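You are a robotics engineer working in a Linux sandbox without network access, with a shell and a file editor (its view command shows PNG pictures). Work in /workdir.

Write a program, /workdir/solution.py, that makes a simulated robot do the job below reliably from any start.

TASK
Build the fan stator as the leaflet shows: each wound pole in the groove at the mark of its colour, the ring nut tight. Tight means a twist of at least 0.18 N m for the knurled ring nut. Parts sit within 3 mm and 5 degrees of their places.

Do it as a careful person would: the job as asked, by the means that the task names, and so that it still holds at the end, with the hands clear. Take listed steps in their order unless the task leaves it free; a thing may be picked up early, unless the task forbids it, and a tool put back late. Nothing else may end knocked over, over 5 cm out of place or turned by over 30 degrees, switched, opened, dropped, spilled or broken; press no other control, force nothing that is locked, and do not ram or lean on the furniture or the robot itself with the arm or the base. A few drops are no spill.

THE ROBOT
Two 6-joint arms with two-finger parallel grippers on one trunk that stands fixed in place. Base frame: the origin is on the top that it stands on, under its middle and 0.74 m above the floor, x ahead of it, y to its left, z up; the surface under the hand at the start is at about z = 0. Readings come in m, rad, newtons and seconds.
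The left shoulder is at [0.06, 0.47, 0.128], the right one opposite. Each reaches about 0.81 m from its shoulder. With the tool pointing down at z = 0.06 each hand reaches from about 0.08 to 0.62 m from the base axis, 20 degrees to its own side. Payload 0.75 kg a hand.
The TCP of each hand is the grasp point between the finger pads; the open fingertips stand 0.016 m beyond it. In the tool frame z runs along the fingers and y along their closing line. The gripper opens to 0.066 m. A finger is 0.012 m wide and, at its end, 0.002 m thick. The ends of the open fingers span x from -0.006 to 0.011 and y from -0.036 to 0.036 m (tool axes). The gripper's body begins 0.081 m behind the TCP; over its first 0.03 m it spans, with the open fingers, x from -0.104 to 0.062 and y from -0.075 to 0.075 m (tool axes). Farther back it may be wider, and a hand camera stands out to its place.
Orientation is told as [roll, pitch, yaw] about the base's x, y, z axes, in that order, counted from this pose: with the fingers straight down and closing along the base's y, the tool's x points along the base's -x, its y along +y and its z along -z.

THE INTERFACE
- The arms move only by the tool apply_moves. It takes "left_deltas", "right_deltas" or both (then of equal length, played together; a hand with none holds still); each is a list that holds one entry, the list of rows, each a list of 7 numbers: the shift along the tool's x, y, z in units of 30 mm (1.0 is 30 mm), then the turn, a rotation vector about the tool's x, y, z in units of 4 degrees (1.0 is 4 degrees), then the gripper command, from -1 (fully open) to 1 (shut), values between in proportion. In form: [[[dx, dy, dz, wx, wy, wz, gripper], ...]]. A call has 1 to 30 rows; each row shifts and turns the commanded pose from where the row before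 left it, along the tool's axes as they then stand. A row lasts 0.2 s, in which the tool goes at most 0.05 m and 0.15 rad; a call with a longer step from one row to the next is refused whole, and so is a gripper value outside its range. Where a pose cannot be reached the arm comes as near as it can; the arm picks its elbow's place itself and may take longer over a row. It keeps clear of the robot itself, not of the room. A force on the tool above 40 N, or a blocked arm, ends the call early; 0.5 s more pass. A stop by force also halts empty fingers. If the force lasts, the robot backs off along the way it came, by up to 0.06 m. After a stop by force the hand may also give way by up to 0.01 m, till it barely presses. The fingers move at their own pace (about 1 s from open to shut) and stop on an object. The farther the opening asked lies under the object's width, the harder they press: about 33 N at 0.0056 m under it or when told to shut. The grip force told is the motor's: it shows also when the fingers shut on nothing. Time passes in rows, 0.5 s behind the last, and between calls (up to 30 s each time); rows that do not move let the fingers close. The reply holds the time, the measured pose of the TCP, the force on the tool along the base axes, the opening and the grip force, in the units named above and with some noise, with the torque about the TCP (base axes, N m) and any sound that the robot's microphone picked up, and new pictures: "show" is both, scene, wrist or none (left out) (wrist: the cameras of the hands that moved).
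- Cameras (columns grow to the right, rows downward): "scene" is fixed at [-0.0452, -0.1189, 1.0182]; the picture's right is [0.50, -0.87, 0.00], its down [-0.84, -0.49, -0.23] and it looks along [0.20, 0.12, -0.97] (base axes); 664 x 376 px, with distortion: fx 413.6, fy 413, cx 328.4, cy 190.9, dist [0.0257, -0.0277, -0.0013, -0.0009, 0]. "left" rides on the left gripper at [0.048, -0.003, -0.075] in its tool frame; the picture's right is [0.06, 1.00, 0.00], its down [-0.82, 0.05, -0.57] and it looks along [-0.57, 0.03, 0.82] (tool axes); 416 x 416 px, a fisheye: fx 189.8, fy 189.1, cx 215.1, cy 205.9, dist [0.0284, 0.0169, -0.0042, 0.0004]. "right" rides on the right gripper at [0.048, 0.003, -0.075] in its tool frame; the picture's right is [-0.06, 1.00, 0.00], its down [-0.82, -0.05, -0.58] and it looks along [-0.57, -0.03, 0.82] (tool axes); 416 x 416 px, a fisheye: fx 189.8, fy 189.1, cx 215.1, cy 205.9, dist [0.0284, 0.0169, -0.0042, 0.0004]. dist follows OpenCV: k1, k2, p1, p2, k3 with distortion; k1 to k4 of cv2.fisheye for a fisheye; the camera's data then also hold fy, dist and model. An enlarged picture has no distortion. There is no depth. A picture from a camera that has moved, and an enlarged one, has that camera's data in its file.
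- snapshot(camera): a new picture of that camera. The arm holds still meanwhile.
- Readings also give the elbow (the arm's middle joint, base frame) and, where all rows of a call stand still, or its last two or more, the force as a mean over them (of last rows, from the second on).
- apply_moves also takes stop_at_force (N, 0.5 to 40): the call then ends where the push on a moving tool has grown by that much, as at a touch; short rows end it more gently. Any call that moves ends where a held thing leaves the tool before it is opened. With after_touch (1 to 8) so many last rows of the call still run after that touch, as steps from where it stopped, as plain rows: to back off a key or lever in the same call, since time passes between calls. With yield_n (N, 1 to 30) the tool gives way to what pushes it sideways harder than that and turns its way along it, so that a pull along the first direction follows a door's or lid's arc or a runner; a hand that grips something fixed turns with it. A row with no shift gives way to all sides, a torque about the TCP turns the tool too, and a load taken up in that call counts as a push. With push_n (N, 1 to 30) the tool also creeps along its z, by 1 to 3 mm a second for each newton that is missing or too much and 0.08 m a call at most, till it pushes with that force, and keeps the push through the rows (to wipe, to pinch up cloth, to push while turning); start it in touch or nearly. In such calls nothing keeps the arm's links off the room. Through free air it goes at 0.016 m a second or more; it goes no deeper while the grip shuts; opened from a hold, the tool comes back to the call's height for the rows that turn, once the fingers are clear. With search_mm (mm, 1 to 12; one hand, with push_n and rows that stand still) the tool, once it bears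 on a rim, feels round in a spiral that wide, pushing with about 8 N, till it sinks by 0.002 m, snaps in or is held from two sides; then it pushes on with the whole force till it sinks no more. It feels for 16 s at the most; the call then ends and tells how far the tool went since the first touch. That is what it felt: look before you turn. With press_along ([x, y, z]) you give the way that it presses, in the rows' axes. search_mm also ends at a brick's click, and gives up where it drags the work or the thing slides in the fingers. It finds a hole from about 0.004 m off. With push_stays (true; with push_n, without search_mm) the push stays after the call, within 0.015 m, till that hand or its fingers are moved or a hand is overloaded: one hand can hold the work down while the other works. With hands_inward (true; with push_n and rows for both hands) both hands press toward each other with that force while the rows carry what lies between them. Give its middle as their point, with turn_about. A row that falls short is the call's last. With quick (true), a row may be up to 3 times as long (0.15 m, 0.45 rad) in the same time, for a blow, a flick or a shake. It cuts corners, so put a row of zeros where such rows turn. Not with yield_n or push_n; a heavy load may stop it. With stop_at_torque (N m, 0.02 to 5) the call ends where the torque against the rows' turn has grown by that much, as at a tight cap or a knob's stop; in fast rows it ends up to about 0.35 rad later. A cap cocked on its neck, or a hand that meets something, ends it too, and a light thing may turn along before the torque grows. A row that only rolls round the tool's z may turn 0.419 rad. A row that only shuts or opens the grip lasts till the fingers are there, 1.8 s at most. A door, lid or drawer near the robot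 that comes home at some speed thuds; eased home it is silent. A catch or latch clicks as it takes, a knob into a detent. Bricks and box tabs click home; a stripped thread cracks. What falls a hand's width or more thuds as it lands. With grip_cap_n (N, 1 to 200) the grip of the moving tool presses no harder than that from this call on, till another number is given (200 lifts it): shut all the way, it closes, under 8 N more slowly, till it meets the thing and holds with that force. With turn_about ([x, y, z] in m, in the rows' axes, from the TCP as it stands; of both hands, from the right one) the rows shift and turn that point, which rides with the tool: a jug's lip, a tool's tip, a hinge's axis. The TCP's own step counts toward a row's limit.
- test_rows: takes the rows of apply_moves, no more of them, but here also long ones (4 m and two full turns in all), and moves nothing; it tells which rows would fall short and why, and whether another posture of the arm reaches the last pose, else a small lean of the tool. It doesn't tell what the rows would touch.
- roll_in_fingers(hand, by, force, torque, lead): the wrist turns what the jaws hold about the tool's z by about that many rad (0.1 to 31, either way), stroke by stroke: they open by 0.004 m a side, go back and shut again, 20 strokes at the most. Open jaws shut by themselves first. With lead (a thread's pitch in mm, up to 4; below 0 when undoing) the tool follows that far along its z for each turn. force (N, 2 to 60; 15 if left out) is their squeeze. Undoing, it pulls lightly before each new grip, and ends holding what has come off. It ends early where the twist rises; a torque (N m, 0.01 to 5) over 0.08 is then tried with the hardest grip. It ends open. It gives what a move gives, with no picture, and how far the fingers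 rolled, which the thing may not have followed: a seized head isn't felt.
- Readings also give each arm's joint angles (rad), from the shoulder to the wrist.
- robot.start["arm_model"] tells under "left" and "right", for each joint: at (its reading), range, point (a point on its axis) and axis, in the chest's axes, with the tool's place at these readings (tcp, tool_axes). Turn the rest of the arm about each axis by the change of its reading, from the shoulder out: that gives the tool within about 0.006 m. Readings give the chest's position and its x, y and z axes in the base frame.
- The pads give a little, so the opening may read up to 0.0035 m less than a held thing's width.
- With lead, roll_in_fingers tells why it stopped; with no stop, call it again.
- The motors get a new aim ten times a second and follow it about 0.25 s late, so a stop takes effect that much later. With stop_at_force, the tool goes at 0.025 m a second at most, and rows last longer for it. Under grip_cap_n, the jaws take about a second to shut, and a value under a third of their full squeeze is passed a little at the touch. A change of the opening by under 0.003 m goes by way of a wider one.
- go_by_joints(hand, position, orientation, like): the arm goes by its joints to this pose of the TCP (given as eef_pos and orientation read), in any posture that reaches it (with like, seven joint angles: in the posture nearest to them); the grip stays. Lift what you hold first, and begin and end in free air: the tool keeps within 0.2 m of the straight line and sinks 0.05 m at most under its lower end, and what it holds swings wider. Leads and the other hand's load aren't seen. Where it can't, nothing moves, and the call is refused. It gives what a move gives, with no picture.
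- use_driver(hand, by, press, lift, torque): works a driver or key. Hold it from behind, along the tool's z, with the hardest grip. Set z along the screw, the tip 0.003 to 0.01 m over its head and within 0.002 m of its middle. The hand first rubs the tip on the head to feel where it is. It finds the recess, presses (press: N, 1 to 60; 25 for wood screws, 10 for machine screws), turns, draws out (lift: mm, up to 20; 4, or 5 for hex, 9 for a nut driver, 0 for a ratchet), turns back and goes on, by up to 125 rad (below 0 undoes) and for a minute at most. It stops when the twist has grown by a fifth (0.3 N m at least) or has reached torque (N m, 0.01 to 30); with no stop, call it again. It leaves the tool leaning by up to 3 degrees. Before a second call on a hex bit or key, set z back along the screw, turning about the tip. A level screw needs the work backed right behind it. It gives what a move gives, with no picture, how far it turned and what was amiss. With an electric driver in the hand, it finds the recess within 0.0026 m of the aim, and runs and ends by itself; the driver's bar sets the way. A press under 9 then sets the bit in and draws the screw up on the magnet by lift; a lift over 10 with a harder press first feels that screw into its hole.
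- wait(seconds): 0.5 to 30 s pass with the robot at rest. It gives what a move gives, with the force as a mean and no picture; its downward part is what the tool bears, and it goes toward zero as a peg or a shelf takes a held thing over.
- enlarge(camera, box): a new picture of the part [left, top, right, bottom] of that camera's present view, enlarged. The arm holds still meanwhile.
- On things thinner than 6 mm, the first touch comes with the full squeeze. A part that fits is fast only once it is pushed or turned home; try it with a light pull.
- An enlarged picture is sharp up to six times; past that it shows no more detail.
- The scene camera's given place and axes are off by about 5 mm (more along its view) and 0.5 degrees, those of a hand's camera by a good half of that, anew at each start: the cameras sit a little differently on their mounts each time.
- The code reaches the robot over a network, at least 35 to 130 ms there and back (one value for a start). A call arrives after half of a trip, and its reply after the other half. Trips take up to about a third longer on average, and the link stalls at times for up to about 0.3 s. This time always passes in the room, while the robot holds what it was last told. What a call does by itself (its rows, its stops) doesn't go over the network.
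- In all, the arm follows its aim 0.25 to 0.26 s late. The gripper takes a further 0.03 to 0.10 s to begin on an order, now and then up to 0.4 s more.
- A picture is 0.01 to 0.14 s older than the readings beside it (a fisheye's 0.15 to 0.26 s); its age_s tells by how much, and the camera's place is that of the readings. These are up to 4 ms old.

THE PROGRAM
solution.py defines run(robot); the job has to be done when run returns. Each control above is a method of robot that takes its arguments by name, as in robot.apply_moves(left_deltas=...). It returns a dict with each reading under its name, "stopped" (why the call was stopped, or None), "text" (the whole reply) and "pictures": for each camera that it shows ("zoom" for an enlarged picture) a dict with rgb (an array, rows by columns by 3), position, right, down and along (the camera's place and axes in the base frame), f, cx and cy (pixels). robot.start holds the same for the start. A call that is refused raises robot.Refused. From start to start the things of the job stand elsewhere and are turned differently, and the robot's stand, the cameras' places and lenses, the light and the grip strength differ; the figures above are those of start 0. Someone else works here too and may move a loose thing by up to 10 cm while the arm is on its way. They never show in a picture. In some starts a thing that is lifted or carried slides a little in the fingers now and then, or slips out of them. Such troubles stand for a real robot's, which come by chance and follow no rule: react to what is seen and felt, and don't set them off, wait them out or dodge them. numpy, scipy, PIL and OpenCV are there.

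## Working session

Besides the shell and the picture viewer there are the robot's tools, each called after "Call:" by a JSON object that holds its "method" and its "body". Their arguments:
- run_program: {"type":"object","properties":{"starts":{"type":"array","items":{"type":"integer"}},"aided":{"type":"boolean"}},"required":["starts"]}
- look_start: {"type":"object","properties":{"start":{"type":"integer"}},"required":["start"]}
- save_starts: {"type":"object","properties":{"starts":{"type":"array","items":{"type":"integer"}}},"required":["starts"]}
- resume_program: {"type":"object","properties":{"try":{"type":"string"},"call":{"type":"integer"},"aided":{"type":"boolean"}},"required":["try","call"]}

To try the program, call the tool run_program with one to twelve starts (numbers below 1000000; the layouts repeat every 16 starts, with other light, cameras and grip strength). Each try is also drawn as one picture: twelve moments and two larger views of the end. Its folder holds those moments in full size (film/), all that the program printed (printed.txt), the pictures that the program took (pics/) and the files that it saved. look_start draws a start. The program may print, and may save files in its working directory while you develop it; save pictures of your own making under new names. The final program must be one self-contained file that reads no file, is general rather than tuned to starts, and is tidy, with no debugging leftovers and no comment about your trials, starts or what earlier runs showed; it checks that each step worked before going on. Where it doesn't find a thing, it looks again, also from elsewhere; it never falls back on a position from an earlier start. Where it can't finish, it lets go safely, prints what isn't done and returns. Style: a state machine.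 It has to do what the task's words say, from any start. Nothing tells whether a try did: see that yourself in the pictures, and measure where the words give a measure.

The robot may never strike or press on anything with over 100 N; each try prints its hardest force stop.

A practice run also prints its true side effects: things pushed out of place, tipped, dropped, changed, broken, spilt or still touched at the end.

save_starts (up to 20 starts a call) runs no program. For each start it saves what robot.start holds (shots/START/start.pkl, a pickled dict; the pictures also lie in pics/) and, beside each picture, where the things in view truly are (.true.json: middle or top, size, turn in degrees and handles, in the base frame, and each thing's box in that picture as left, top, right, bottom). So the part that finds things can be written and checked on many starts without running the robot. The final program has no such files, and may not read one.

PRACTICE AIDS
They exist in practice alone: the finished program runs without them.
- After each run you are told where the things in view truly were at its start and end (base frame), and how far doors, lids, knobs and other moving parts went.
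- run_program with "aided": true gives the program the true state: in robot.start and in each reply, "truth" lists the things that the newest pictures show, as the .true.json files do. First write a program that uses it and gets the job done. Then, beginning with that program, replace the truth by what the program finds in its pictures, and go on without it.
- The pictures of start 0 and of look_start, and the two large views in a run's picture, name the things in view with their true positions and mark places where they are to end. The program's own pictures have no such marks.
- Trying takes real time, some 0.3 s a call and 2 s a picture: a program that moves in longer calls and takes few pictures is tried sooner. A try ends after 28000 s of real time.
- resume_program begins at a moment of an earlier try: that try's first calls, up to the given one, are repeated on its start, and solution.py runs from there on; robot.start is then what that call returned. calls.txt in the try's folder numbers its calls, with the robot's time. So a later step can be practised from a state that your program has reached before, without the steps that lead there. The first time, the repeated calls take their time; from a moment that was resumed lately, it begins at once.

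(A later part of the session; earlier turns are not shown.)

View /tmp/m.png

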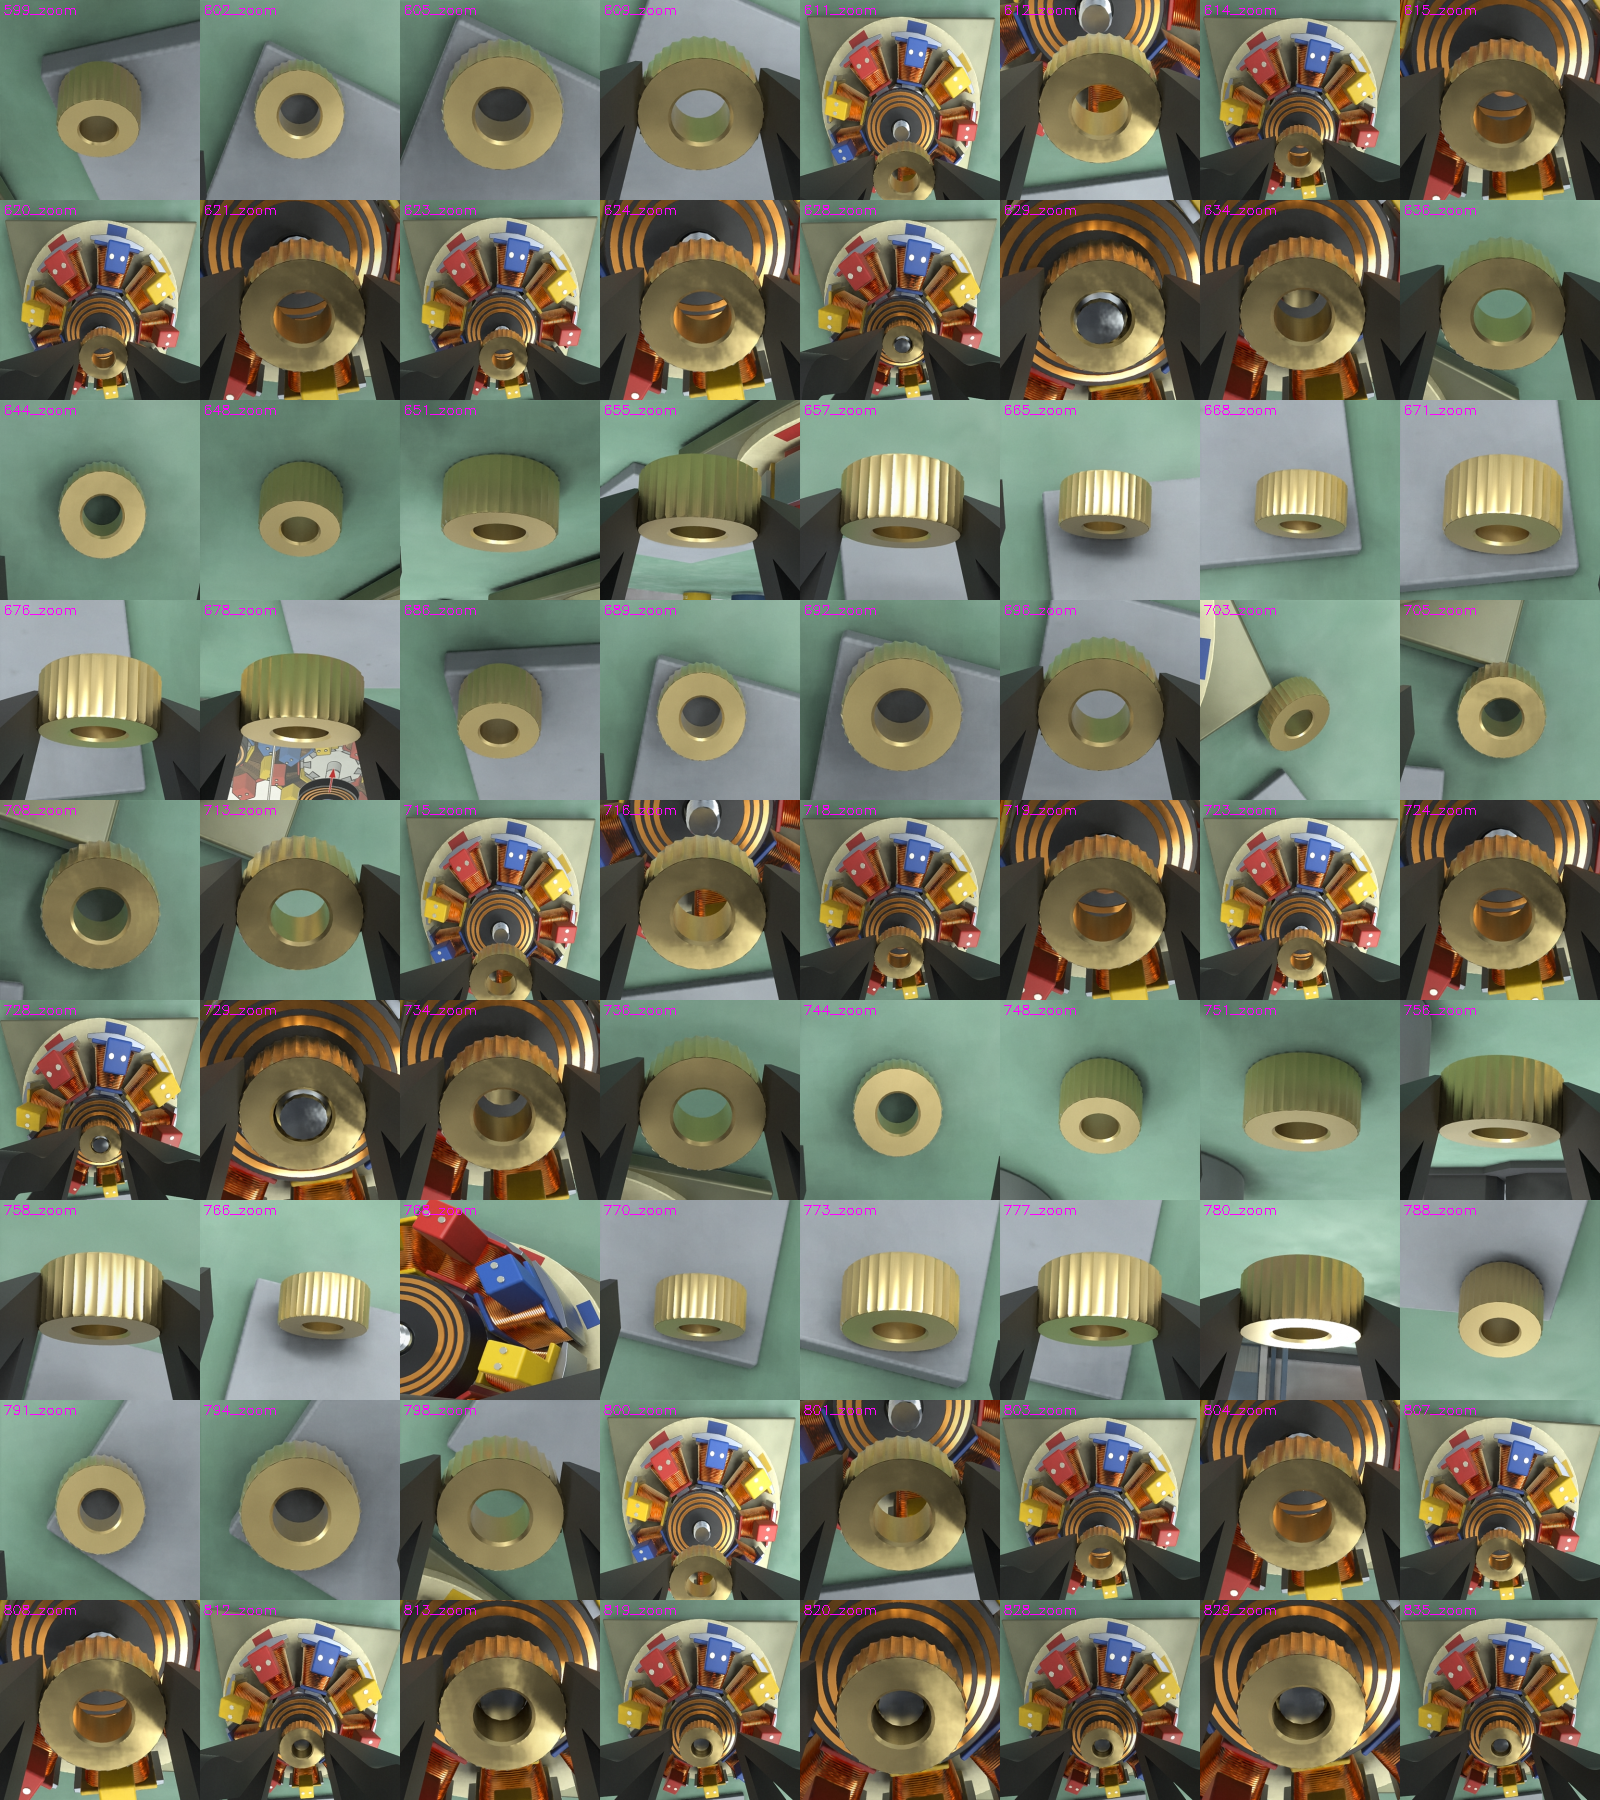

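```bash
cd /workdir && cat src/i_planner.py
```

```text
# ---------------------------------------------------------------- choosing grasps and moves

# How far above its seat each part leaves the fingers, and at what height it first meets the hub.
LET_GO = {POLE: 0.0, RING: 6.5 * MM, NUT: 13.5 * MM}
FIRST_TOUCH = {POLE: 20 * MM, RING: 25 * MM, NUT: 15 * MM}
# At this height a part is lined up; a pole then clears the bobbins of its neighbours.
LINE_UP = {POLE: 38 * MM, RING: 37 * MM, NUT: 27 * MM}
RING_SEAT, NUT_SEAT = HUB_TOP, HUB_TOP + 10 * MM
MOST_LEAN = 62 * DEG
# A round part that lies upside down is turned over in two quarter turns, by way of a stand on its rim.
TURNING_TILT = 48
# A stroke of the rake: how far (mm) it has come in toward the arm, how high it is over the part's crest,
# and by how many mrad the elbow presses it down. It bears hard at first, and eases off lest a part that tips is squeezed out.
RAKING = np.array([(3, 30, 0), (0, 0, 0), (0, 0, 30), (17, 0, 28), (26, -1, 22), (36, -3, 10), (50, -4, 10), (55, 45, 0)])
RIM_RESTS = [heading(yaw * DEG) for yaw in range(0, 360, 40)]

# A grasp's frame is the tool's in the part's. Only a firm one serves for fitting the part to the hub;
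# a rough one takes a far part by whatever flanks it shows, and may strain the arm's reach.
Grasp = collections.namedtuple("Grasp", "frame width opening cost firm rough", defaults=[False])
# A move takes the part to its seat, given in the hub's frame, or to a stand on the bench; with neither, it serves as a rake.
Move = collections.namedtuple("Move", "cost arm part grasp stand seat")


def grasps_of(shape, centre, width, tilts, reaches, firm_tilts=(), shun=None):
    """Grasps that close along the y of the frame centre, tilted about it, by (depth, rise, cost) of the fingertips."""
    grasps = []
    for flip, tilt, (depth, rise, extra), margin in itertools.product((0, np.pi), tilts, reaches, (14 * MM, 8 * MM)):
        frame = centre @ pose(turn(Y * tilt * DEG), rise * MM * Z) @ tool_down(flip, -depth * MM * Z)
        opening = min(width + margin, WIDEST)
        points = apply(inverse(frame), shape.points)
        if shun and shun.gap(apply(frame, fingers(width).corners)).min() < 2.6 * MM:
            continue
        if all(fingers(gap).gap(points).min() > 1.4 * MM for gap in (width + 4 * MM, opening)):
            firm = tilt in firm_tilts and rise == 0
            if firm and shape is NUT:
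                frame = frame @ shift(FINGERTIPS * X)
            awkward = min(abs(tilt), 45) / 100 + 0.6 * (margin < 10 * MM) + 0.5 * (shape is POLE and firm and flip > 0)
            grasps.append(Grasp(frame, width, opening, extra + awkward, firm))
    return grasps


def all_grasps():
    """A pole is held by its terminal block or, only to shift it, over its body; ring and nut by their rims."""
    terminal, tilts, around = shift(np.array([47.4, 0, 38]) * MM), range(-90, 91, 15), range(0, 360, 15)
    reaches = [(5.5, 0, 0), (4.3, 0, 0.1), (3, 0, 0.2), (3, 2.5, 0.5), (0, 1.5, 0.8), (2, 5, 1.0)]
    plain = [(3, 0, 0.2), (0.5, 0, 0.5)]
    pole = (grasps_of(POLE, terminal, 11.6 * MM, tilts, reaches, (0, 15, 30), BOBBIN)
            + grasps_of(POLE, terminal @ pose(turn(Z * 90 * DEG)), 14 * MM, tilts, reaches, shun=BOBBIN)
            + grasps_of(POLE, pose(turn(X * 90 * DEG), np.array([46.5, 0, 22.5]) * MM), 45 * MM, around, plain)
            + grasps_of(POLE, pose(turn(Z * 90 * DEG), np.array([39.6, 0, 15]) * MM), 38.2 * MM, around, plain)
            + grasps_of(POLE, shift(np.array([30.3, 0, 15]) * MM), 17.8 * MM, range(-165, 0, 15), [(4, 0, 0.4), (2, 0, 0.7)]))
    ring, nut = [], []
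    for across in (turn(Z * yaw * DEG) for yaw in range(0, 180, 20)):
        for grasps, shape, width, depth, firm in ((ring, RING, 54 * MM, 2, (0, -15, 15)), (nut, NUT, 27.8 * MM, 3, (0,))):
            centre, rise = pose(across, shape.centre), 8.7 - shape.centre[2] / MM
            grasps += grasps_of(shape, centre, width, firm + (-30, 30, -90, 90, 180), [(depth, 0, 0), (0, 0, 0.4)], firm)
            for side, tilt in ((1, TURNING_TILT), (-1, 180 - TURNING_TILT)):
                grasps += grasps_of(shape, centre, width, (-tilt, tilt), [(3, side * rise, 0.2)])
    return {POLE: pole, RING: ring, NUT: nut}


def pointing(outward):
    """The axes of a level tool that points this way, with its fingers one above the other."""
    return np.c_[np.cross(outward, Z), -Z, outward]


def snatches(part, shoulder):
    """Rough grasps from the side of this shoulder, where the wide fingers would close on about parallel flanks."""
    points, grasps = apply(part.frame, part.shape.points[::3]) - part.middle, []
    tips = np.array(list(itertools.product(range(-24, 25, 3), [0], range(-15, 13, 3)))) * MM
    level = pointing(unit((part.middle - shoulder) * (1, 1, 0)))
    for skew, slope in itertools.product((0, -25, 25), range(20, 54, 3)):
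        axes = spin(Z, skew * DEG) @ level @ spin(X, -slope * DEG) @ spin(Z, np.pi / 2)
        across, along, ahead = np.moveaxis(points @ axes - tips[:, None], -1, 0)
        bite = np.minimum(-ahead, 5 * MM - 0.34 * ahead - np.abs(across))
        (low, high), (inner_low, inner_high) = ((np.where(bite > edge, along, 1).min(1), np.where(bite > edge, along, -1).max(1))
                                                for edge in (-2 * MM, 3 * MM))
        wedge = (high - low) - (inner_high - inner_low)
        for index in np.flatnonzero((inner_high - inner_low > 9 * MM) & (wedge < 6 * MM) & (high - low < WIDEST - 8 * MM)):
            frame = inverse(part.frame) @ pose(axes, part.middle + axes @ (tips[index] + Y * (low + high)[index] / 2))
            cost = 1.5 + wedge[index] / (5 * MM) + norm(tips[index] - 8 * MM * Z) / (25 * MM)
            grasps += [Grasp(frame @ pose(spin(Z, flip)), (high - low)[index], WIDEST, cost, False, True) for flip in (0, np.pi)]
    return grasps


def over_floor(tools):
    """Whether the hand's body stays off the bench at these frames of the tool."""
    return (tools[..., 2, :3] @ BODY_CORNERS.T).min(-1) + tools[..., 2, 3] > 8 * MM


def rests(shape):
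    """Those of a shape's own directions that can point upward when it rests on the bench."""
    return POLE_RESTS if shape is POLE else [Z, -Z] + RIM_RESTS


def resting(shape, up, yaw, spot):
    """The pose of a shape that rests on the spot with this direction of its own upward."""
    rotation = turn(Z * yaw) @ (swing(up, Z) if up[2] > -1 else turn(X * np.pi))
    return pose(rotation, spot - rotation @ shape.centre * (1, 1, 0) - Z * (shape.corners @ up).min())


def spun_like(frame, other):
    """The pose of a round part, spun about its own axis to be most like the other."""
    return pose(swing(other[:3, 2], frame[:3, 2]) @ other[:3, :3], frame[:3, 3])


def centred(hold, grasp):
    """A part's pose in the tool's frame once the closing fingers have pushed it to their middle."""
    return shift(-Y * apply(hold, grasp.frame[:3, 3])[1]) @ hold


class Planner:
    """Finds the next move: to the seat if one grasp serves at both ends, else by way of a stand on the bench."""

    def __init__(self, bench, arms):
        self.bench, self.arms, self.grasps = bench, arms, all_grasps()
        self.pinches = grasps_of(RING, pose(turn(X * 90 * DEG), RING.centre), 10 * MM, range(0, 360, 15), [(-21, 0, 0)])
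        self.failed = []

    def seats(self, kind):
        """The free places of this kind, each as the list of its poses in the hub's frame."""
        if kind not in MARKS:
            return [[pose(turn(Z * yaw * DEG), Z * (RING_SEAT if kind == COPPER else NUT_SEAT)) for yaw in range(0, 360, 30)]]
        free = [k for k in range(MARKS.index(kind), GROOVES, 3) if k not in self.bench.filled()]
        return [[pose(turn(Z * PITCH * k), DISC_TOP * Z)] for k in free]

    def stands(self, part, ups=(Z,)):
        """Poses in which the part can be put down on a free and flat spot, and what speaks against each."""
        bench = self.bench
        spots = (raster(31, 25 * MM) + bench.middle * (1, 1, 0)).reshape(-1, 3)
        spots = spots[(spots[:, 0] > 0.06) & (spots[:, 0] < bench.middle[0] + 0.12)]
        rim = np.array(circle(part.shape.radius + 4 * MM, 12)) @ np.eye(2, 3)
        heights = 20 * MM - bench.floor_gap(spots[:, None] + rim + 20 * MM * Z)
        spots[:, 2] = heights.max(1)
        room = bench.gap(spots + 20 * MM * Z, part) - part.shape.radius
        chosen = (np.ptp(heights, axis=1) < 0.5 * MM) & (room > 12 * MM)
        costs = 2 * norm(spots - part.middle) + 2 * norm(spots - bench.middle) + 30 * np.maximum(0.04 - room, 0)
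        chosen &= costs <= np.sort(np.r_[costs[chosen], np.full(1001, np.inf)])[1000 // len(ups)]
        turns = np.array([resting(part.shape, up, yaw * DEG, np.zeros(3)) for up in ups for yaw in range(0, 360, 30)])
        frames = np.repeat(turns[None], chosen.sum(), 0)
        frames[..., :3, 3] += spots[chosen, None]
        return frames.reshape(-1, 4, 4), np.repeat(costs[chosen], len(turns))

    def efforts(self, arm, frames, grasps):
        """For each pose of a part and each grasp, how awkward it is for the arm; infinite where out of reach."""
        tools = np.asarray(frames)[:, None] @ np.reshape([grasp.frame for grasp in grasps], (-1, 4, 4))
        lean = np.arccos(np.clip(-tools[..., 2, 2], -1, 1))
        costs, rough = np.full(lean.shape, np.inf), np.broadcast_to([grasp.rough for grasp in grasps], lean.shape)
        near = (lean < MOST_LEAN + 10 * DEG * rough) & (norm(tools[..., :3, 3] - arm.shoulder) < 0.82)
        near[near] = over_floor(tools[near])
        joints = arm.solve(arm.stages(tools[near]))
        room = np.minimum(joints - arm.limits[0], arm.limits[1] - joints).min((1, 2))
        usable = (room > 0.03 - 0.12 * rough[near]) & (np.ptp(joints, axis=1).max(1) < 0.7)
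        costs[near] = np.where(usable, 1.5 * lean[near] ** 2 + 3 * np.maximum(0.3 - room, 0), np.inf)
        return costs

    def crowding(self, arm, part, frame, grasp, placing=False, leeway=0.0):
        """How little room the hand has for this grasp of the part at this pose; infinite where it has none."""
        joints = arm.solve(arm.stages(frame @ grasp.frame))
        floor = np.clip(self.bench.floor_gap(apply(frame, part.shape.corners)).min(), -4 * MM, 2 * MM)
        opening = min(grasp.opening, grasp.width + 8 * MM) if placing else grasp.opening
        spare = leeway + self.bench.clearance(arm, joints, opening, part, floor=floor, alone=True)
        return np.inf if spare.min() < 0 or spare[2:].min() < 4 * MM else max(0, 1 - spare.min() / (5 * MM))

    def allows(self, arm, part, frame, grasp):
        """Whether a planned grasp still serves, now that the part has been seen from nearby."""
        reached = np.isfinite(self.efforts(arm, [frame], [grasp])[0, 0])
        return reached and np.isfinite(self.crowding(arm, part, frame, grasp, leeway=1 * MM))

    def repeats(self, arm, tool):
        """How often the arm has failed at about this frame of the tool."""
        return sum(one is arm and norm(difference(tool, other) * np.repeat([15, 1], 3)) < 0.4 for one, other in self.failed)

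    def picks(self, arm, part, frame, grasps=None):
        """The best grasps, of these or of all, by which the arm can take the part from this pose, with their costs."""
        far = frame is part.frame and min(norm(part.middle - one.shoulder) for one in self.arms) > 0.62
        grasps = grasps or self.grasps[part.shape] + (snatches(part, arm.shoulder) if far else [])
        costs = self.efforts(arm, [frame], grasps)[0] + [grasp.cost for grasp in grasps]
        picks, served = [], []
        for index in np.argsort(costs)[:np.isfinite(costs).sum()]:
            grasp = grasps[index]
            key = tuple(grasp.frame[:3, :3].round(2).ravel())
            cost = np.inf if key in served else costs[index] + self.crowding(arm, part, frame, grasp)
            if np.isfinite(cost):
                served.append(key)
                picks.append((cost + 1.5 * self.repeats(arm, frame @ grasp.frame), grasp))
        return picks

    def transfers(self, arm, part, picks, goals, costs=0.0):
        """Yields cost, grasp and the goal's number for the ways to put the part down, the likely best first."""
        totals = self.efforts(arm, goals, [grasp for _, grasp in picks])
        totals = totals + [cost for cost, _ in picks] + np.reshape(costs, (-1, 1))
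        for index in np.argsort(totals, axis=None)[:min(np.isfinite(totals).sum(), 400)]:
            goal, pick = np.unravel_index(index, totals.shape)
            cost = totals[goal, pick] + self.crowding(arm, part, goals[goal], picks[pick][1], placing=True)
            if np.isfinite(cost):
                yield cost, picks[pick][1], goal

    def release_poses(self, part, seats):
        return self.bench.hub @ shift(LET_GO[part.shape] * Z) @ np.array(seats)

    def direct(self, part, frame, places):
        """For each place, the best move of the part from this pose to it, or None."""
        firm = [grasp for grasp in self.grasps[part.shape] if grasp.firm]
        picks = [(arm, self.picks(arm, part, frame, firm)) for arm in self.arms]
        moves = []
        for seats in places:
            ways = [Move(cost, arm, part, grasp, None, seats[goal]) for arm, own in picks for cost, grasp, goal in
                    itertools.islice(self.transfers(arm, part, own, self.release_poses(part, seats)), 3)]
            moves.append(min(ways, key=lambda move: move.cost, default=None))
        return moves

    def staged(self, part, frame, places):
        """A move to an upright stand from which the part can go straight to one of the places, or None."""
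        stands, costs = self.stands(part)
        firm = [grasp for grasp in self.grasps[part.shape] if grasp.firm and grasp.cost < 0.9]
        ends = self.release_poses(part, sum(places, []))
        costs += np.min([(self.efforts(arm, stands, firm) + self.efforts(arm, ends, firm).min(0)
                          + [grasp.cost for grasp in firm]).min(1) for arm in self.arms], 0)
        return self.aside(part, frame, stands, costs, lambda stand: any(self.direct(part, stand, places)))

    def twice_staged(self, part, frame, places):
        """A move to a stand, on any side of the part, from which it can be stood upright, or None."""
        stands, costs = self.stands(part, rests(part.shape))
        onward = {tuple(grasp.frame[:3, :3].round(2).ravel()): grasp for grasp in self.grasps[part.shape]
                  if grasp.frame[2, 2] < -np.cos(MOST_LEAN) and over_floor(grasp.frame)}
        costs += np.concatenate([np.min([self.efforts(arm, some, list(onward.values())).min(1) for arm in self.arms], 0)
                                 for some in np.array_split(stands, 8)])
        return self.aside(part, frame, stands, costs, lambda stand: self.staged(part, stand, places))

    def aside(self, part, frame, stands, costs, leads_on):
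        """The best move to one of the stands that passes the test, or None."""
        moves = []
        for arm in self.arms:
            tried = [frame]
            for cost, grasp, goal in self.transfers(arm, part, self.picks(arm, part, frame), stands, costs):
                if len(tried) > 8:
                    break
                if all(norm(difference(stands[goal], other) * np.repeat([20, 1], 3)) > 0.9 for other in tried):
                    tried.append(stands[goal])
                    if leads_on(stands[goal]):
                        moves.append(Move(cost, arm, part, grasp, stands[goal], None))
                        break
        return min(moves, key=lambda move: move.cost, default=None)

    def any_stand(self, arm, part, grasp):
        """A stand, upright if may be, for a part that the arm holds by this grasp, or None."""
        for ups in ([Z], POLE_RESTS[1:]) if part.shape is POLE else ([Z], RIM_RESTS, [-Z]):
            stands, costs = self.stands(part, ups)
            for _, _, goal in self.transfers(arm, part, [(0, grasp)], stands, costs):
                if not self.repeats(arm, stands[goal] @ grasp.frame):
                    return stands[goal]
        return None

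    def next_move(self, parts):
        """The next move toward the hub for one of these parts, all of one kind, or None."""
        places = self.seats(parts[0].kind)
        table = [self.direct(part, part.frame, places) for part in parts]
        pairings = [[row[k] for row, k in zip(table, order)] for order in itertools.permutations(range(len(places)), len(parts))]
        moves = min(pairings, key=lambda pairing: sum(move.cost if move else 8 for move in pairing))
        if any(moves):
            return min(filter(None, moves), key=lambda move: move.cost)
        staged = (plan(part, part.frame, places) for plan in (self.staged, self.twice_staged) for part in parts)
        return next(filter(None, staged), None)

    def hinders(self, other, parts):
        """Whether there would be a move for one of the parts if the other were not there."""
        self.bench.parts.remove(other)
        move = self.next_move(parts)
        self.bench.parts.append(other)
        return move is not None

    def clearing_move(self, parts):
        """A move that only takes a neighbour, or one of these parts, to a handier place; None if there is none."""
        gaps = {other: min(norm(other.middle - part.middle) for part in parts)
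                for other in self.bench.parts if other.seat is None and other not in parts}
        near = sorted((other for other in gaps if gaps[other] < 0.17), key=gaps.get)
        in_the_way = [other for other in near[:4] if self.hinders(other, parts)]
        for part in in_the_way + parts + [other for other in near if gaps[other] < 0.075]:
            stands, costs = self.stands(part, rests(part.shape))
            places = stands[:, :3, 3]
            costs += 8 * np.min([np.abs(norm(places - arm.shoulder) - 0.38) for arm in self.arms], 0)
            costs += np.where(np.min([norm(places - one.middle) for one in parts], 0) < 0.14, 9, 0) + (stands[:, 2, 2] < 0.9)
            move = self.aside(part, part.frame, stands, costs, lambda stand: True)
            if move:
                return move
        return None

    def out_of_reach(self):
        """The loose parts that lie too far off for any grasp."""
        return [part for part in self.bench.parts if part.seat is None and part.shape is not RING
                and all(norm(part.middle - arm.shoulder) > 0.7 and not self.picks(arm, part, part.frame) for arm in self.arms)]

    def raking_move(self, parts):
        """If one of the parts is out of reach: a move that pinches the ring by its faces, or stands it on its rim for that."""
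        ring = next((part for part in self.bench.parts if part.shape is RING and part.seat is None), None)
        far, hold = self.out_of_reach(), inverse(self.pinches[0].frame)
        if not ring or not set(far) & set(parts):
            return None
        arm = next((arm for part in far for arm in self.arms if self.stroke(arm, part, hold) is not None), None)
        if not arm:
            return None
        for cost, grasp in sorted(self.picks(arm, ring, ring.frame, self.pinches), key=lambda pick: pick[0]):
            return Move(cost, arm, ring, grasp, None, None)
        stands, costs = self.stands(ring, RIM_RESTS)
        return self.aside(ring, ring.frame, stands, costs, lambda stand: self.picks(arm, ring, stand, self.pinches))

    def stroke(self, arm, part, hold):
        """Postures in which the ring, held so, comes down on a far part, draws it in and rises again; or None.

        The ring slopes down over the part's crest as steeply, and laps over it as far, as the arm's length allows.
        """
        outward, corners = unit((part.middle - arm.shoulder) * (1, 1, 0)), apply(part.frame, part.shape.corners)
        top = corners[corners[:, 2] > corners[:, 2].max() - 3 * MM]
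        crest = top.mean(0) + outward * ((top - top.mean(0)) @ outward).max()
        load, rim = apply(hold, RING.corners[::4]), apply(hold, RING.centre) + 27 * MM * Z
        way = np.array([pose(turn(np.cross(Z, outward) * 0.3 * inward * DEG), crest + (up * Z - inward * outward) * MM)
                        for inward, up, _ in RAKING])
        choices = np.array(list(itertools.product(np.arange(-15, 18, 0.5), np.arange(16, 50, 0.5), (1, -1))))
        laps, slopes, sides = choices[np.argsort(-choices @ (1, 0.3, 0))].T
        holds = np.tile(np.eye(4), (len(laps), 1, 1))
        holds[:, :3, :3] = pointing(outward) @ spin(X, -slopes * DEG) @ spin(Z, np.arccos(sides))
        holds[:, :3, 3] = (holds[:, :3, :3] @ (np.c_[0 * laps, -5 * sides, laps] * MM - rim)[..., None])[..., 0]
        for skew in (0, -20, 20):
            joints = arm.solve(way @ pose(turn(Z * skew * DEG)) @ holds[:, None])
            usable = arm.allows(joints - arm.offsets, -0.12).all(1) & arm.allows(joints[:, [0, -1]], -0.05).all(1)
            for index in np.flatnonzero(usable & (joints[:, :-2, 2].min(1) > 0.47))[:2400:11]:
                if self.bench.clearance(arm, joints[index], 10 * MM, part, load).min() > 0:
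                    return joints[index] + np.outer(RAKING[:, 2] / 1000, np.eye(6)[2])
        return None
```

```bash
cd /workdir && cat src/e_arm.py
```

```text
# ---------------------------------------------------------------- one arm: geometry, motion and camera

UPPER_ARM, FOREARM, HAND = np.array([0.0595, 0.0, 0.3]), 0.3, 0.1997
JOINTS = [0, 1, 3, 4, 5, 6]
WIDEST, FINGERTIPS = 66 * MM, np.array([3.3, 0, 16.3]) * MM
DRAW_BACK, HOVER, LIFT = 25 * MM, 40 * MM, 60 * MM
# By how many rad weight (for each metre of reach) and friction keep each joint off its command.
SAG, FRICTION = np.array([0, 0.042, 0.022, 0, 0, 0]), np.array([0.003, 0.016, 0.009, 0.003, 0.005, 0.003])


class Halted(Exception):
    """An arm could not go where it was sent."""


def spin(axis, angles):
    cross = np.cross(np.eye(3), axis)
    angles = np.asarray(angles)[..., None, None]
    return np.eye(3) + np.sin(angles) * cross + (1 - np.cos(angles)) * (cross @ cross)


class Arm(Eye):
    """Joint angles here are the readings plus measured offsets; the tool's frame lies between the fingertips."""

    def __init__(self, robot, side):
        super().__init__(robot, side)
        model = robot.start["arm_model"][side]
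        self.outward = 1 if side == "left" else -1
        self.shoulder = np.add(model["point"][1], robot.start["chest position"])
        self.signs = np.where([1, 0, 0, 1, 0, 1], -self.outward, 1.0)
        self.limits = np.array(model["range"])[JOINTS].T + [[0.12], [-0.12]]
        self.limits[0, [2, 4]] = 0.45, 0.2
        self.offsets, self.bias, self.tips = np.zeros(6), np.zeros(6), FINGERTIPS
        self.opening_asked, self.load = WIDEST, None
        self.read(robot.start)
        self.command = self.reading.copy()
        self.mount = self.mount_given = inverse(self.tcp(self.joints)) @ self.place

    def links(self, joints):
        """Axes of upper arm and forearm, and the TCP's frame, for one or many postures."""
        q = np.moveaxis(np.asarray(joints) * self.signs, -1, 0)
        upper = spin(Z, q[0]) @ spin(Y, q[1])
        fore = upper @ spin(Y, q[2])
        tcp = np.zeros(q.shape[1:] + (4, 4))
        tcp[..., :3, :3], tcp[..., 3, 3] = fore @ spin(Z, q[3]) @ spin(Y, q[4]) @ spin(Z, q[5]), 1
        tcp[..., :3, 3] = self.shoulder + upper @ UPPER_ARM + fore[..., 2] * FOREARM + tcp[..., :3, 2] * HAND
        return upper, fore, tcp

    def tcp(self, joints):
        return self.links(joints)[2]

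    def forward(self, joints):
        return self.tcp(joints) @ shift(self.tips)

    def solve_tcp(self, tcp):
        """Joint angles, elbow up, for one or many frames of the TCP; not a number where out of reach."""
        x, y, z = np.moveaxis(tcp[..., :3, 3] - tcp[..., :3, 2] * HAND - self.shoulder, -1, 0)
        length, crook = norm(UPPER_ARM), np.arctan2(UPPER_ARM[0], UPPER_ARM[2])
        cosine = (x * x + y * y + z * z - length ** 2 - FOREARM ** 2) / (2 * length * FOREARM)
        bend = np.arccos(np.where(np.abs(cosine) < 1, cosine, np.nan))
        waist = np.arctan2(y, x)
        lean = np.arctan2(np.hypot(x, y), z) - np.arctan2(FOREARM * np.sin(bend), length + FOREARM * np.cos(bend))
        wrist = spin(Y, -lean - bend) @ spin(Z, -waist) @ tcp[..., :3, :3]
        return self.signs * np.stack([waist, lean - crook, bend + crook, np.arctan2(wrist[..., 1, 2], wrist[..., 0, 2]),
                                      np.arccos(np.clip(wrist[..., 2, 2], -1, 1)),
                                      np.arctan2(wrist[..., 2, 1], -wrist[..., 2, 0])], -1)

    def solve(self, tool):
        return self.solve_tcp(tool @ shift(-self.tips))

    def allows(self, joints, spare=0.0):
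        return ((joints > self.limits[0] + spare) & (joints < self.limits[1] - spare)).all(-1)

    def stages(self, tool):
        """The tool's frames at a grasp, drawn back from it, hovering over it, and with the part lifted.

        Near the arm's foot the raised tool leans, so that the wrist moves out and the elbow doesn't swing back.
        """
        back = tool @ shift(-DRAW_BACK * Z)
        frames = np.stack([tool, back, shift(HOVER * Z) @ back, shift(LIFT * Z) @ tool], -3)
        wrist = (tool[..., :3, 3] - (HAND + self.tips[2]) * tool[..., :3, 2] - self.shoulder) * (1, 1, 0)
        lean = np.cross(Z, unit(wrist)) * np.clip((0.26 - norm(wrist)) / HAND, 0, 0.4)[..., None]
        leaning = Rotation.from_rotvec(lean).as_matrix() if lean.size else np.eye(3)
        frames[..., 2:, :3, :3] = (leaning @ tool[..., :3, :3])[..., None, :, :]
        return frames

    @property
    def joints(self):
        return self.reading + self.offsets

    @property
    def tool(self):
        return self.forward(self.joints)

    @property
    def rolled(self):
        return self.joints[5] * self.signs[5]

    @property
    def camera(self):
        return self.tcp(self.joints) @ self.mount

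    def screens(self):
        return [(fingers(self.opening + 0.5 * MM, whole=True), inverse(self.camera) @ self.tool)]

    def read(self, reply):
        side = self.name
        rotation = Rotation.from_euler("xyz", reply[side + "_orientation"]).as_matrix() @ TOOL_DOWN
        told = np.array(reply[side + "_joint angles"])[JOINTS]
        finer = wrapped(self.solve_tcp(pose(rotation, reply[side + "_eef_pos"])) - told)
        self.reading = told + finer if np.abs(finer).max() < 0.02 else told
        self.opening, self.torque = reply[side + "_opening"], np.array(reply[side + "_wrist_torque"])
        if self.load:
            self.load.frame = self.tool @ self.load.hold

    def play(self, rows, **options):
        """Plays rows of six numbers; returns why the arm stopped early, or None."""
        grip = np.clip(1 - 2 * self.opening_asked / WIDEST, -1, 1)
        rows = np.c_[rows, np.full(len(rows), grip)].round(9).tolist()
        reply = self.robot.apply_moves(**{self.name + "_deltas": [rows]}, **options)
        self.read(reply)
        return reply["stopped"] or ("out of reach" if "out of reach" in reply["text"] else None)

    def send(self, commands):
        """Goes through commanded joint angles, with rows put in wherever a step is longer than a row may be."""
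        ends = np.vstack([self.command, commands])
        frames = self.tcp(ends)
        steps = np.array([difference(b, a) for a, b in zip(frames, frames[1:])])
        counts = np.maximum(norm(steps[:, :3]) / 0.046, norm(steps[:, 3:]) / 0.14).astype(int) + 1
        ends = np.vstack([ends[:1]] + [np.linspace(a, b, n + 1)[1:] for a, b, n in zip(ends, ends[1:], counts)])
        frames = self.tcp(ends)
        steps = [inverse(a) @ b for a, b in zip(frames, frames[1:])]
        rows = [np.r_[s[:3, 3] / 0.03, turn_vector(s[:3, :3]) / (4 * DEG)] for s in steps]
        for first in range(0, len(rows), 30):
            stopped = self.play(rows[first:first + 30])
            self.command = ends[1:][first:first + 30][-1]
            if stopped or np.abs(self.reading - self.command).max() > 0.15:
                self.synchronise()
                raise Halted(stopped or "the arm fell short")

    def synchronise(self):
        """Stays in place and makes the commanded pose known exactly."""
        self.command = self.reading - self.lag(self.joints, 0)
        tcp = self.tcp(self.command)
        with contextlib.suppress(self.robot.Refused):
            self.read(self.robot.go_by_joints(
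                hand=self.name, position=tcp[:3, 3].tolist(), like=np.insert(self.command, 2, 0).tolist(),
                orientation=Rotation.from_matrix(tcp[:3, :3] @ TOOL_DOWN).as_euler("xyz").tolist()))

    def timed(self, path, stride):
        """Rows along a path of postures, at most stride (m) each, that start and end gently.

        The farther the arm is stretched, the slower its shoulder may turn, or else it trails and the hand dips.
        """
        fine = np.vstack([np.linspace(a, b, 12, endpoint=False) for a, b in zip(path, path[1:])] + [path[-1]])
        frames = self.tcp(fine)
        turns = np.arccos(np.clip((np.einsum("nij,nij->n", frames[1:, :3, :3], frames[:-1, :3, :3]) - 1) / 2, -1, 1))
        steps, reach = np.abs(np.diff(fine, axis=0)), norm((frames[1:, :3, 3] - self.shoulder)[:, :2])
        cost = np.max([norm(np.diff(frames[:, :3, 3], axis=0)) / stride, turns / min(0.135, 5 * stride),
                       steps.max(1) / 0.16, steps[:, 1] * np.maximum(reach ** 2 / (0.55 * stride), 190 * reach ** 5)], axis=0)
        done = np.r_[0, np.cumsum(cost + 1e-9)]
        count = int(done[-1]) + 2
        speeds = np.minimum(np.minimum(np.arange(count), np.arange(count)[::-1]) + 0.5, 1)
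        marks = np.cumsum(speeds) / speeds.sum() * done[-1]
        return np.stack([np.interp(marks, done, column) for column in fine.T], -1)

    def lag(self, joints, directions):
        """By how much weight and friction leave each joint off its command after a move in these directions."""
        reach = norm((self.tcp(joints)[:3, 3] - self.shoulder)[:2])
        return SAG * (reach + 0.05) - FRICTION * directions + self.bias

    def follow(self, path, stride=0.045, free=True):
        """Goes through the postures with commands that lead each joint by its friction; learns in free air."""
        wanted = self.timed(np.vstack([self.joints, path]), stride)
        lag, anchor, directions = self.reading - self.command, self.joints, np.zeros(6)
        commands = []
        for joints in wanted:
            moving = np.abs(joints - anchor) > 0.002
            directions = np.where(moving, np.sign(joints - anchor), directions)
            anchor = np.where(moving, joints, anchor)
            commands.append(joints - self.offsets - np.where(directions, self.lag(joints, directions), lag))
        self.send(commands + commands[-1:] * (2 if stride > 0.02 else 1))
        if free:
            self.bias += np.where(directions, 0.3 * np.clip(self.joints - wanted[-1], -0.01, 0.01), 0)

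    def glide(self, goal, stride=0.012, free=True):
        """Takes the tool along the straight line to a frame."""
        start = self.tool
        step = difference(goal, start)
        shares = np.linspace(0, 1, int(norm(step[:3]) / 0.01 + norm(step[3:]) / 0.1) + 2)[1:]
        path = self.solve(np.array([nudged(start, step * share) for share in shares]))
        if not self.allows(path, -0.13).all():
            raise Halted("out of reach")
        self.follow(path, stride, free)

    def land(self, goal, tolerance=1.5 * MM):
        """Comes to a nearby frame with a small run-up of every joint, so that friction acts alike each time."""
        joints, directions = self.solve(goal), np.array([1, 1, -1, 1, 1, 1])
        if not self.allows(joints, -0.1):
            raise Halted("out of reach")
        for _ in range(3):
            if norm(self.tool[:3, 3] - goal[:3, 3]) < tolerance and np.abs(self.joints - joints).max() < 0.03:
                return
            final = joints - self.offsets - self.lag(joints, directions)
            self.send([final - directions * (2 * FRICTION + 0.01) * share for share in (1, 1, 0.6, 0.35, 0.2, 0.1, 0.05, 0)])
            self.bias += 0.7 * np.clip(self.joints - joints, -0.015, 0.015)

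    def close_in(self, goal):
        """Comes to a frame close to things, and puts right what friction has left over."""
        for tolerance in (0.8 * MM, 1.6 * MM, 2.5 * MM):
            if norm(self.tool[:3, 3] - goal[:3, 3]) > tolerance:
                self.glide(goal, 0.005, free=False)

    def sweep(self, path):
        """Lowers the forearm onto a path that leads in from full stretch, and follows it; a trial above shows the friction."""
        raised = path - (0, 0, 0.11, 0, 0, 0)
        self.follow(raised[:-2], 0.008, free=False)
        lag = self.reading - self.command
        self.send(self.timed([self.joints, raised[0]], 0.012) - self.offsets)
        self.send(self.timed([raised[0], *path], 0.008) - self.offsets - lag)

    def rise_to(self, height):
        """Raises the tool straight up, if it is lower, and leans it where the arm's reach ends."""
        start, toward = self.tool, np.cross(Z, unit((self.shoulder - self.tool[:3, 3]) * (1, 1, 0)))
        if height > start[2, 3]:
            goals = [nudged(start, np.r_[0, 0, height - start[2, 3], toward * lean * DEG]) for lean in (0, 10, -10, 20, -20, 30)]
            self.glide(next((goal for goal in goals if self.allows(self.solve(goal), -0.1)), start), 0.007, free=False)

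    def grip(self, opening, **options):
        self.opening_asked = opening
        self.play([np.zeros(6)], **options)

    def take(self, part, hold):
        self.load, part.hold, part.seat = part, hold, None

    def let_go(self, opening):
        if self.load:
            self.load.hold = self.load = None
        if self.opening_asked != opening:
            self.grip(opening)

    def press(self, force, rows=6, **options):
        """Pushes straight down with this force."""
        self.play([np.zeros(6)] * rows, push_n=force, press_along=(-self.tool[2, :3]).tolist(), **options)
        self.synchronise()

    def roll(self, angle, stride, rest=0, **options):
        """Turns the last joint alone, clockwise as seen from behind; returns why it stopped early, or None."""
        count = int(abs(angle) / stride) + 1
        for first in range(0, count, 30 - rest):
            rows = min(30 - rest, count - first)
            stopped = self.play([np.r_[np.zeros(5), angle / count / (4 * DEG)]] * rows + [np.zeros(6)] * rest, **options)
            self.command = self.command + np.r_[np.zeros(5), angle * rows / count * self.signs[5]]
            if stopped or "push_n" in options:
                self.synchronise()
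            if stopped:
                return stopped
        return None

    def sightlines(self, point, distance, leans):
        """Tool frames all round, leaning by these degrees about x and y, from which the camera looks at the point."""
        sight = self.mount[:3, :3] @ (0, -np.sin(15 * DEG), np.cos(15 * DEG))
        focus = shift(self.tips - self.mount[:3, 3] - distance * sight)
        return np.array([tool_down(yaw * DEG, point) @ pose(turn(np.r_[lean, 0] * DEG)) @ focus
                         for yaw in range(0, 360, 20) for lean in leans])

    def find_fingertips(self):
        """Measures where the open fingertips are; returns whether they showed clearly."""
        view = self.close_up(self.tool[:3, 3], 45 * MM)
        fit = Fit(view, fingers(self.opening, 0.5))
        frame = fit.refine(fit.slide(inverse(self.camera) @ self.tool, 6 * MM), (12, 8, 6, 4, 3, 2), (0.01, 0.003))
        tips = (self.mount @ frame)[:3, 3]
        if fit.quality < 0.4 or norm(tips - self.tips) > 10 * MM:
            return False
        self.tips = tips
        return True
```

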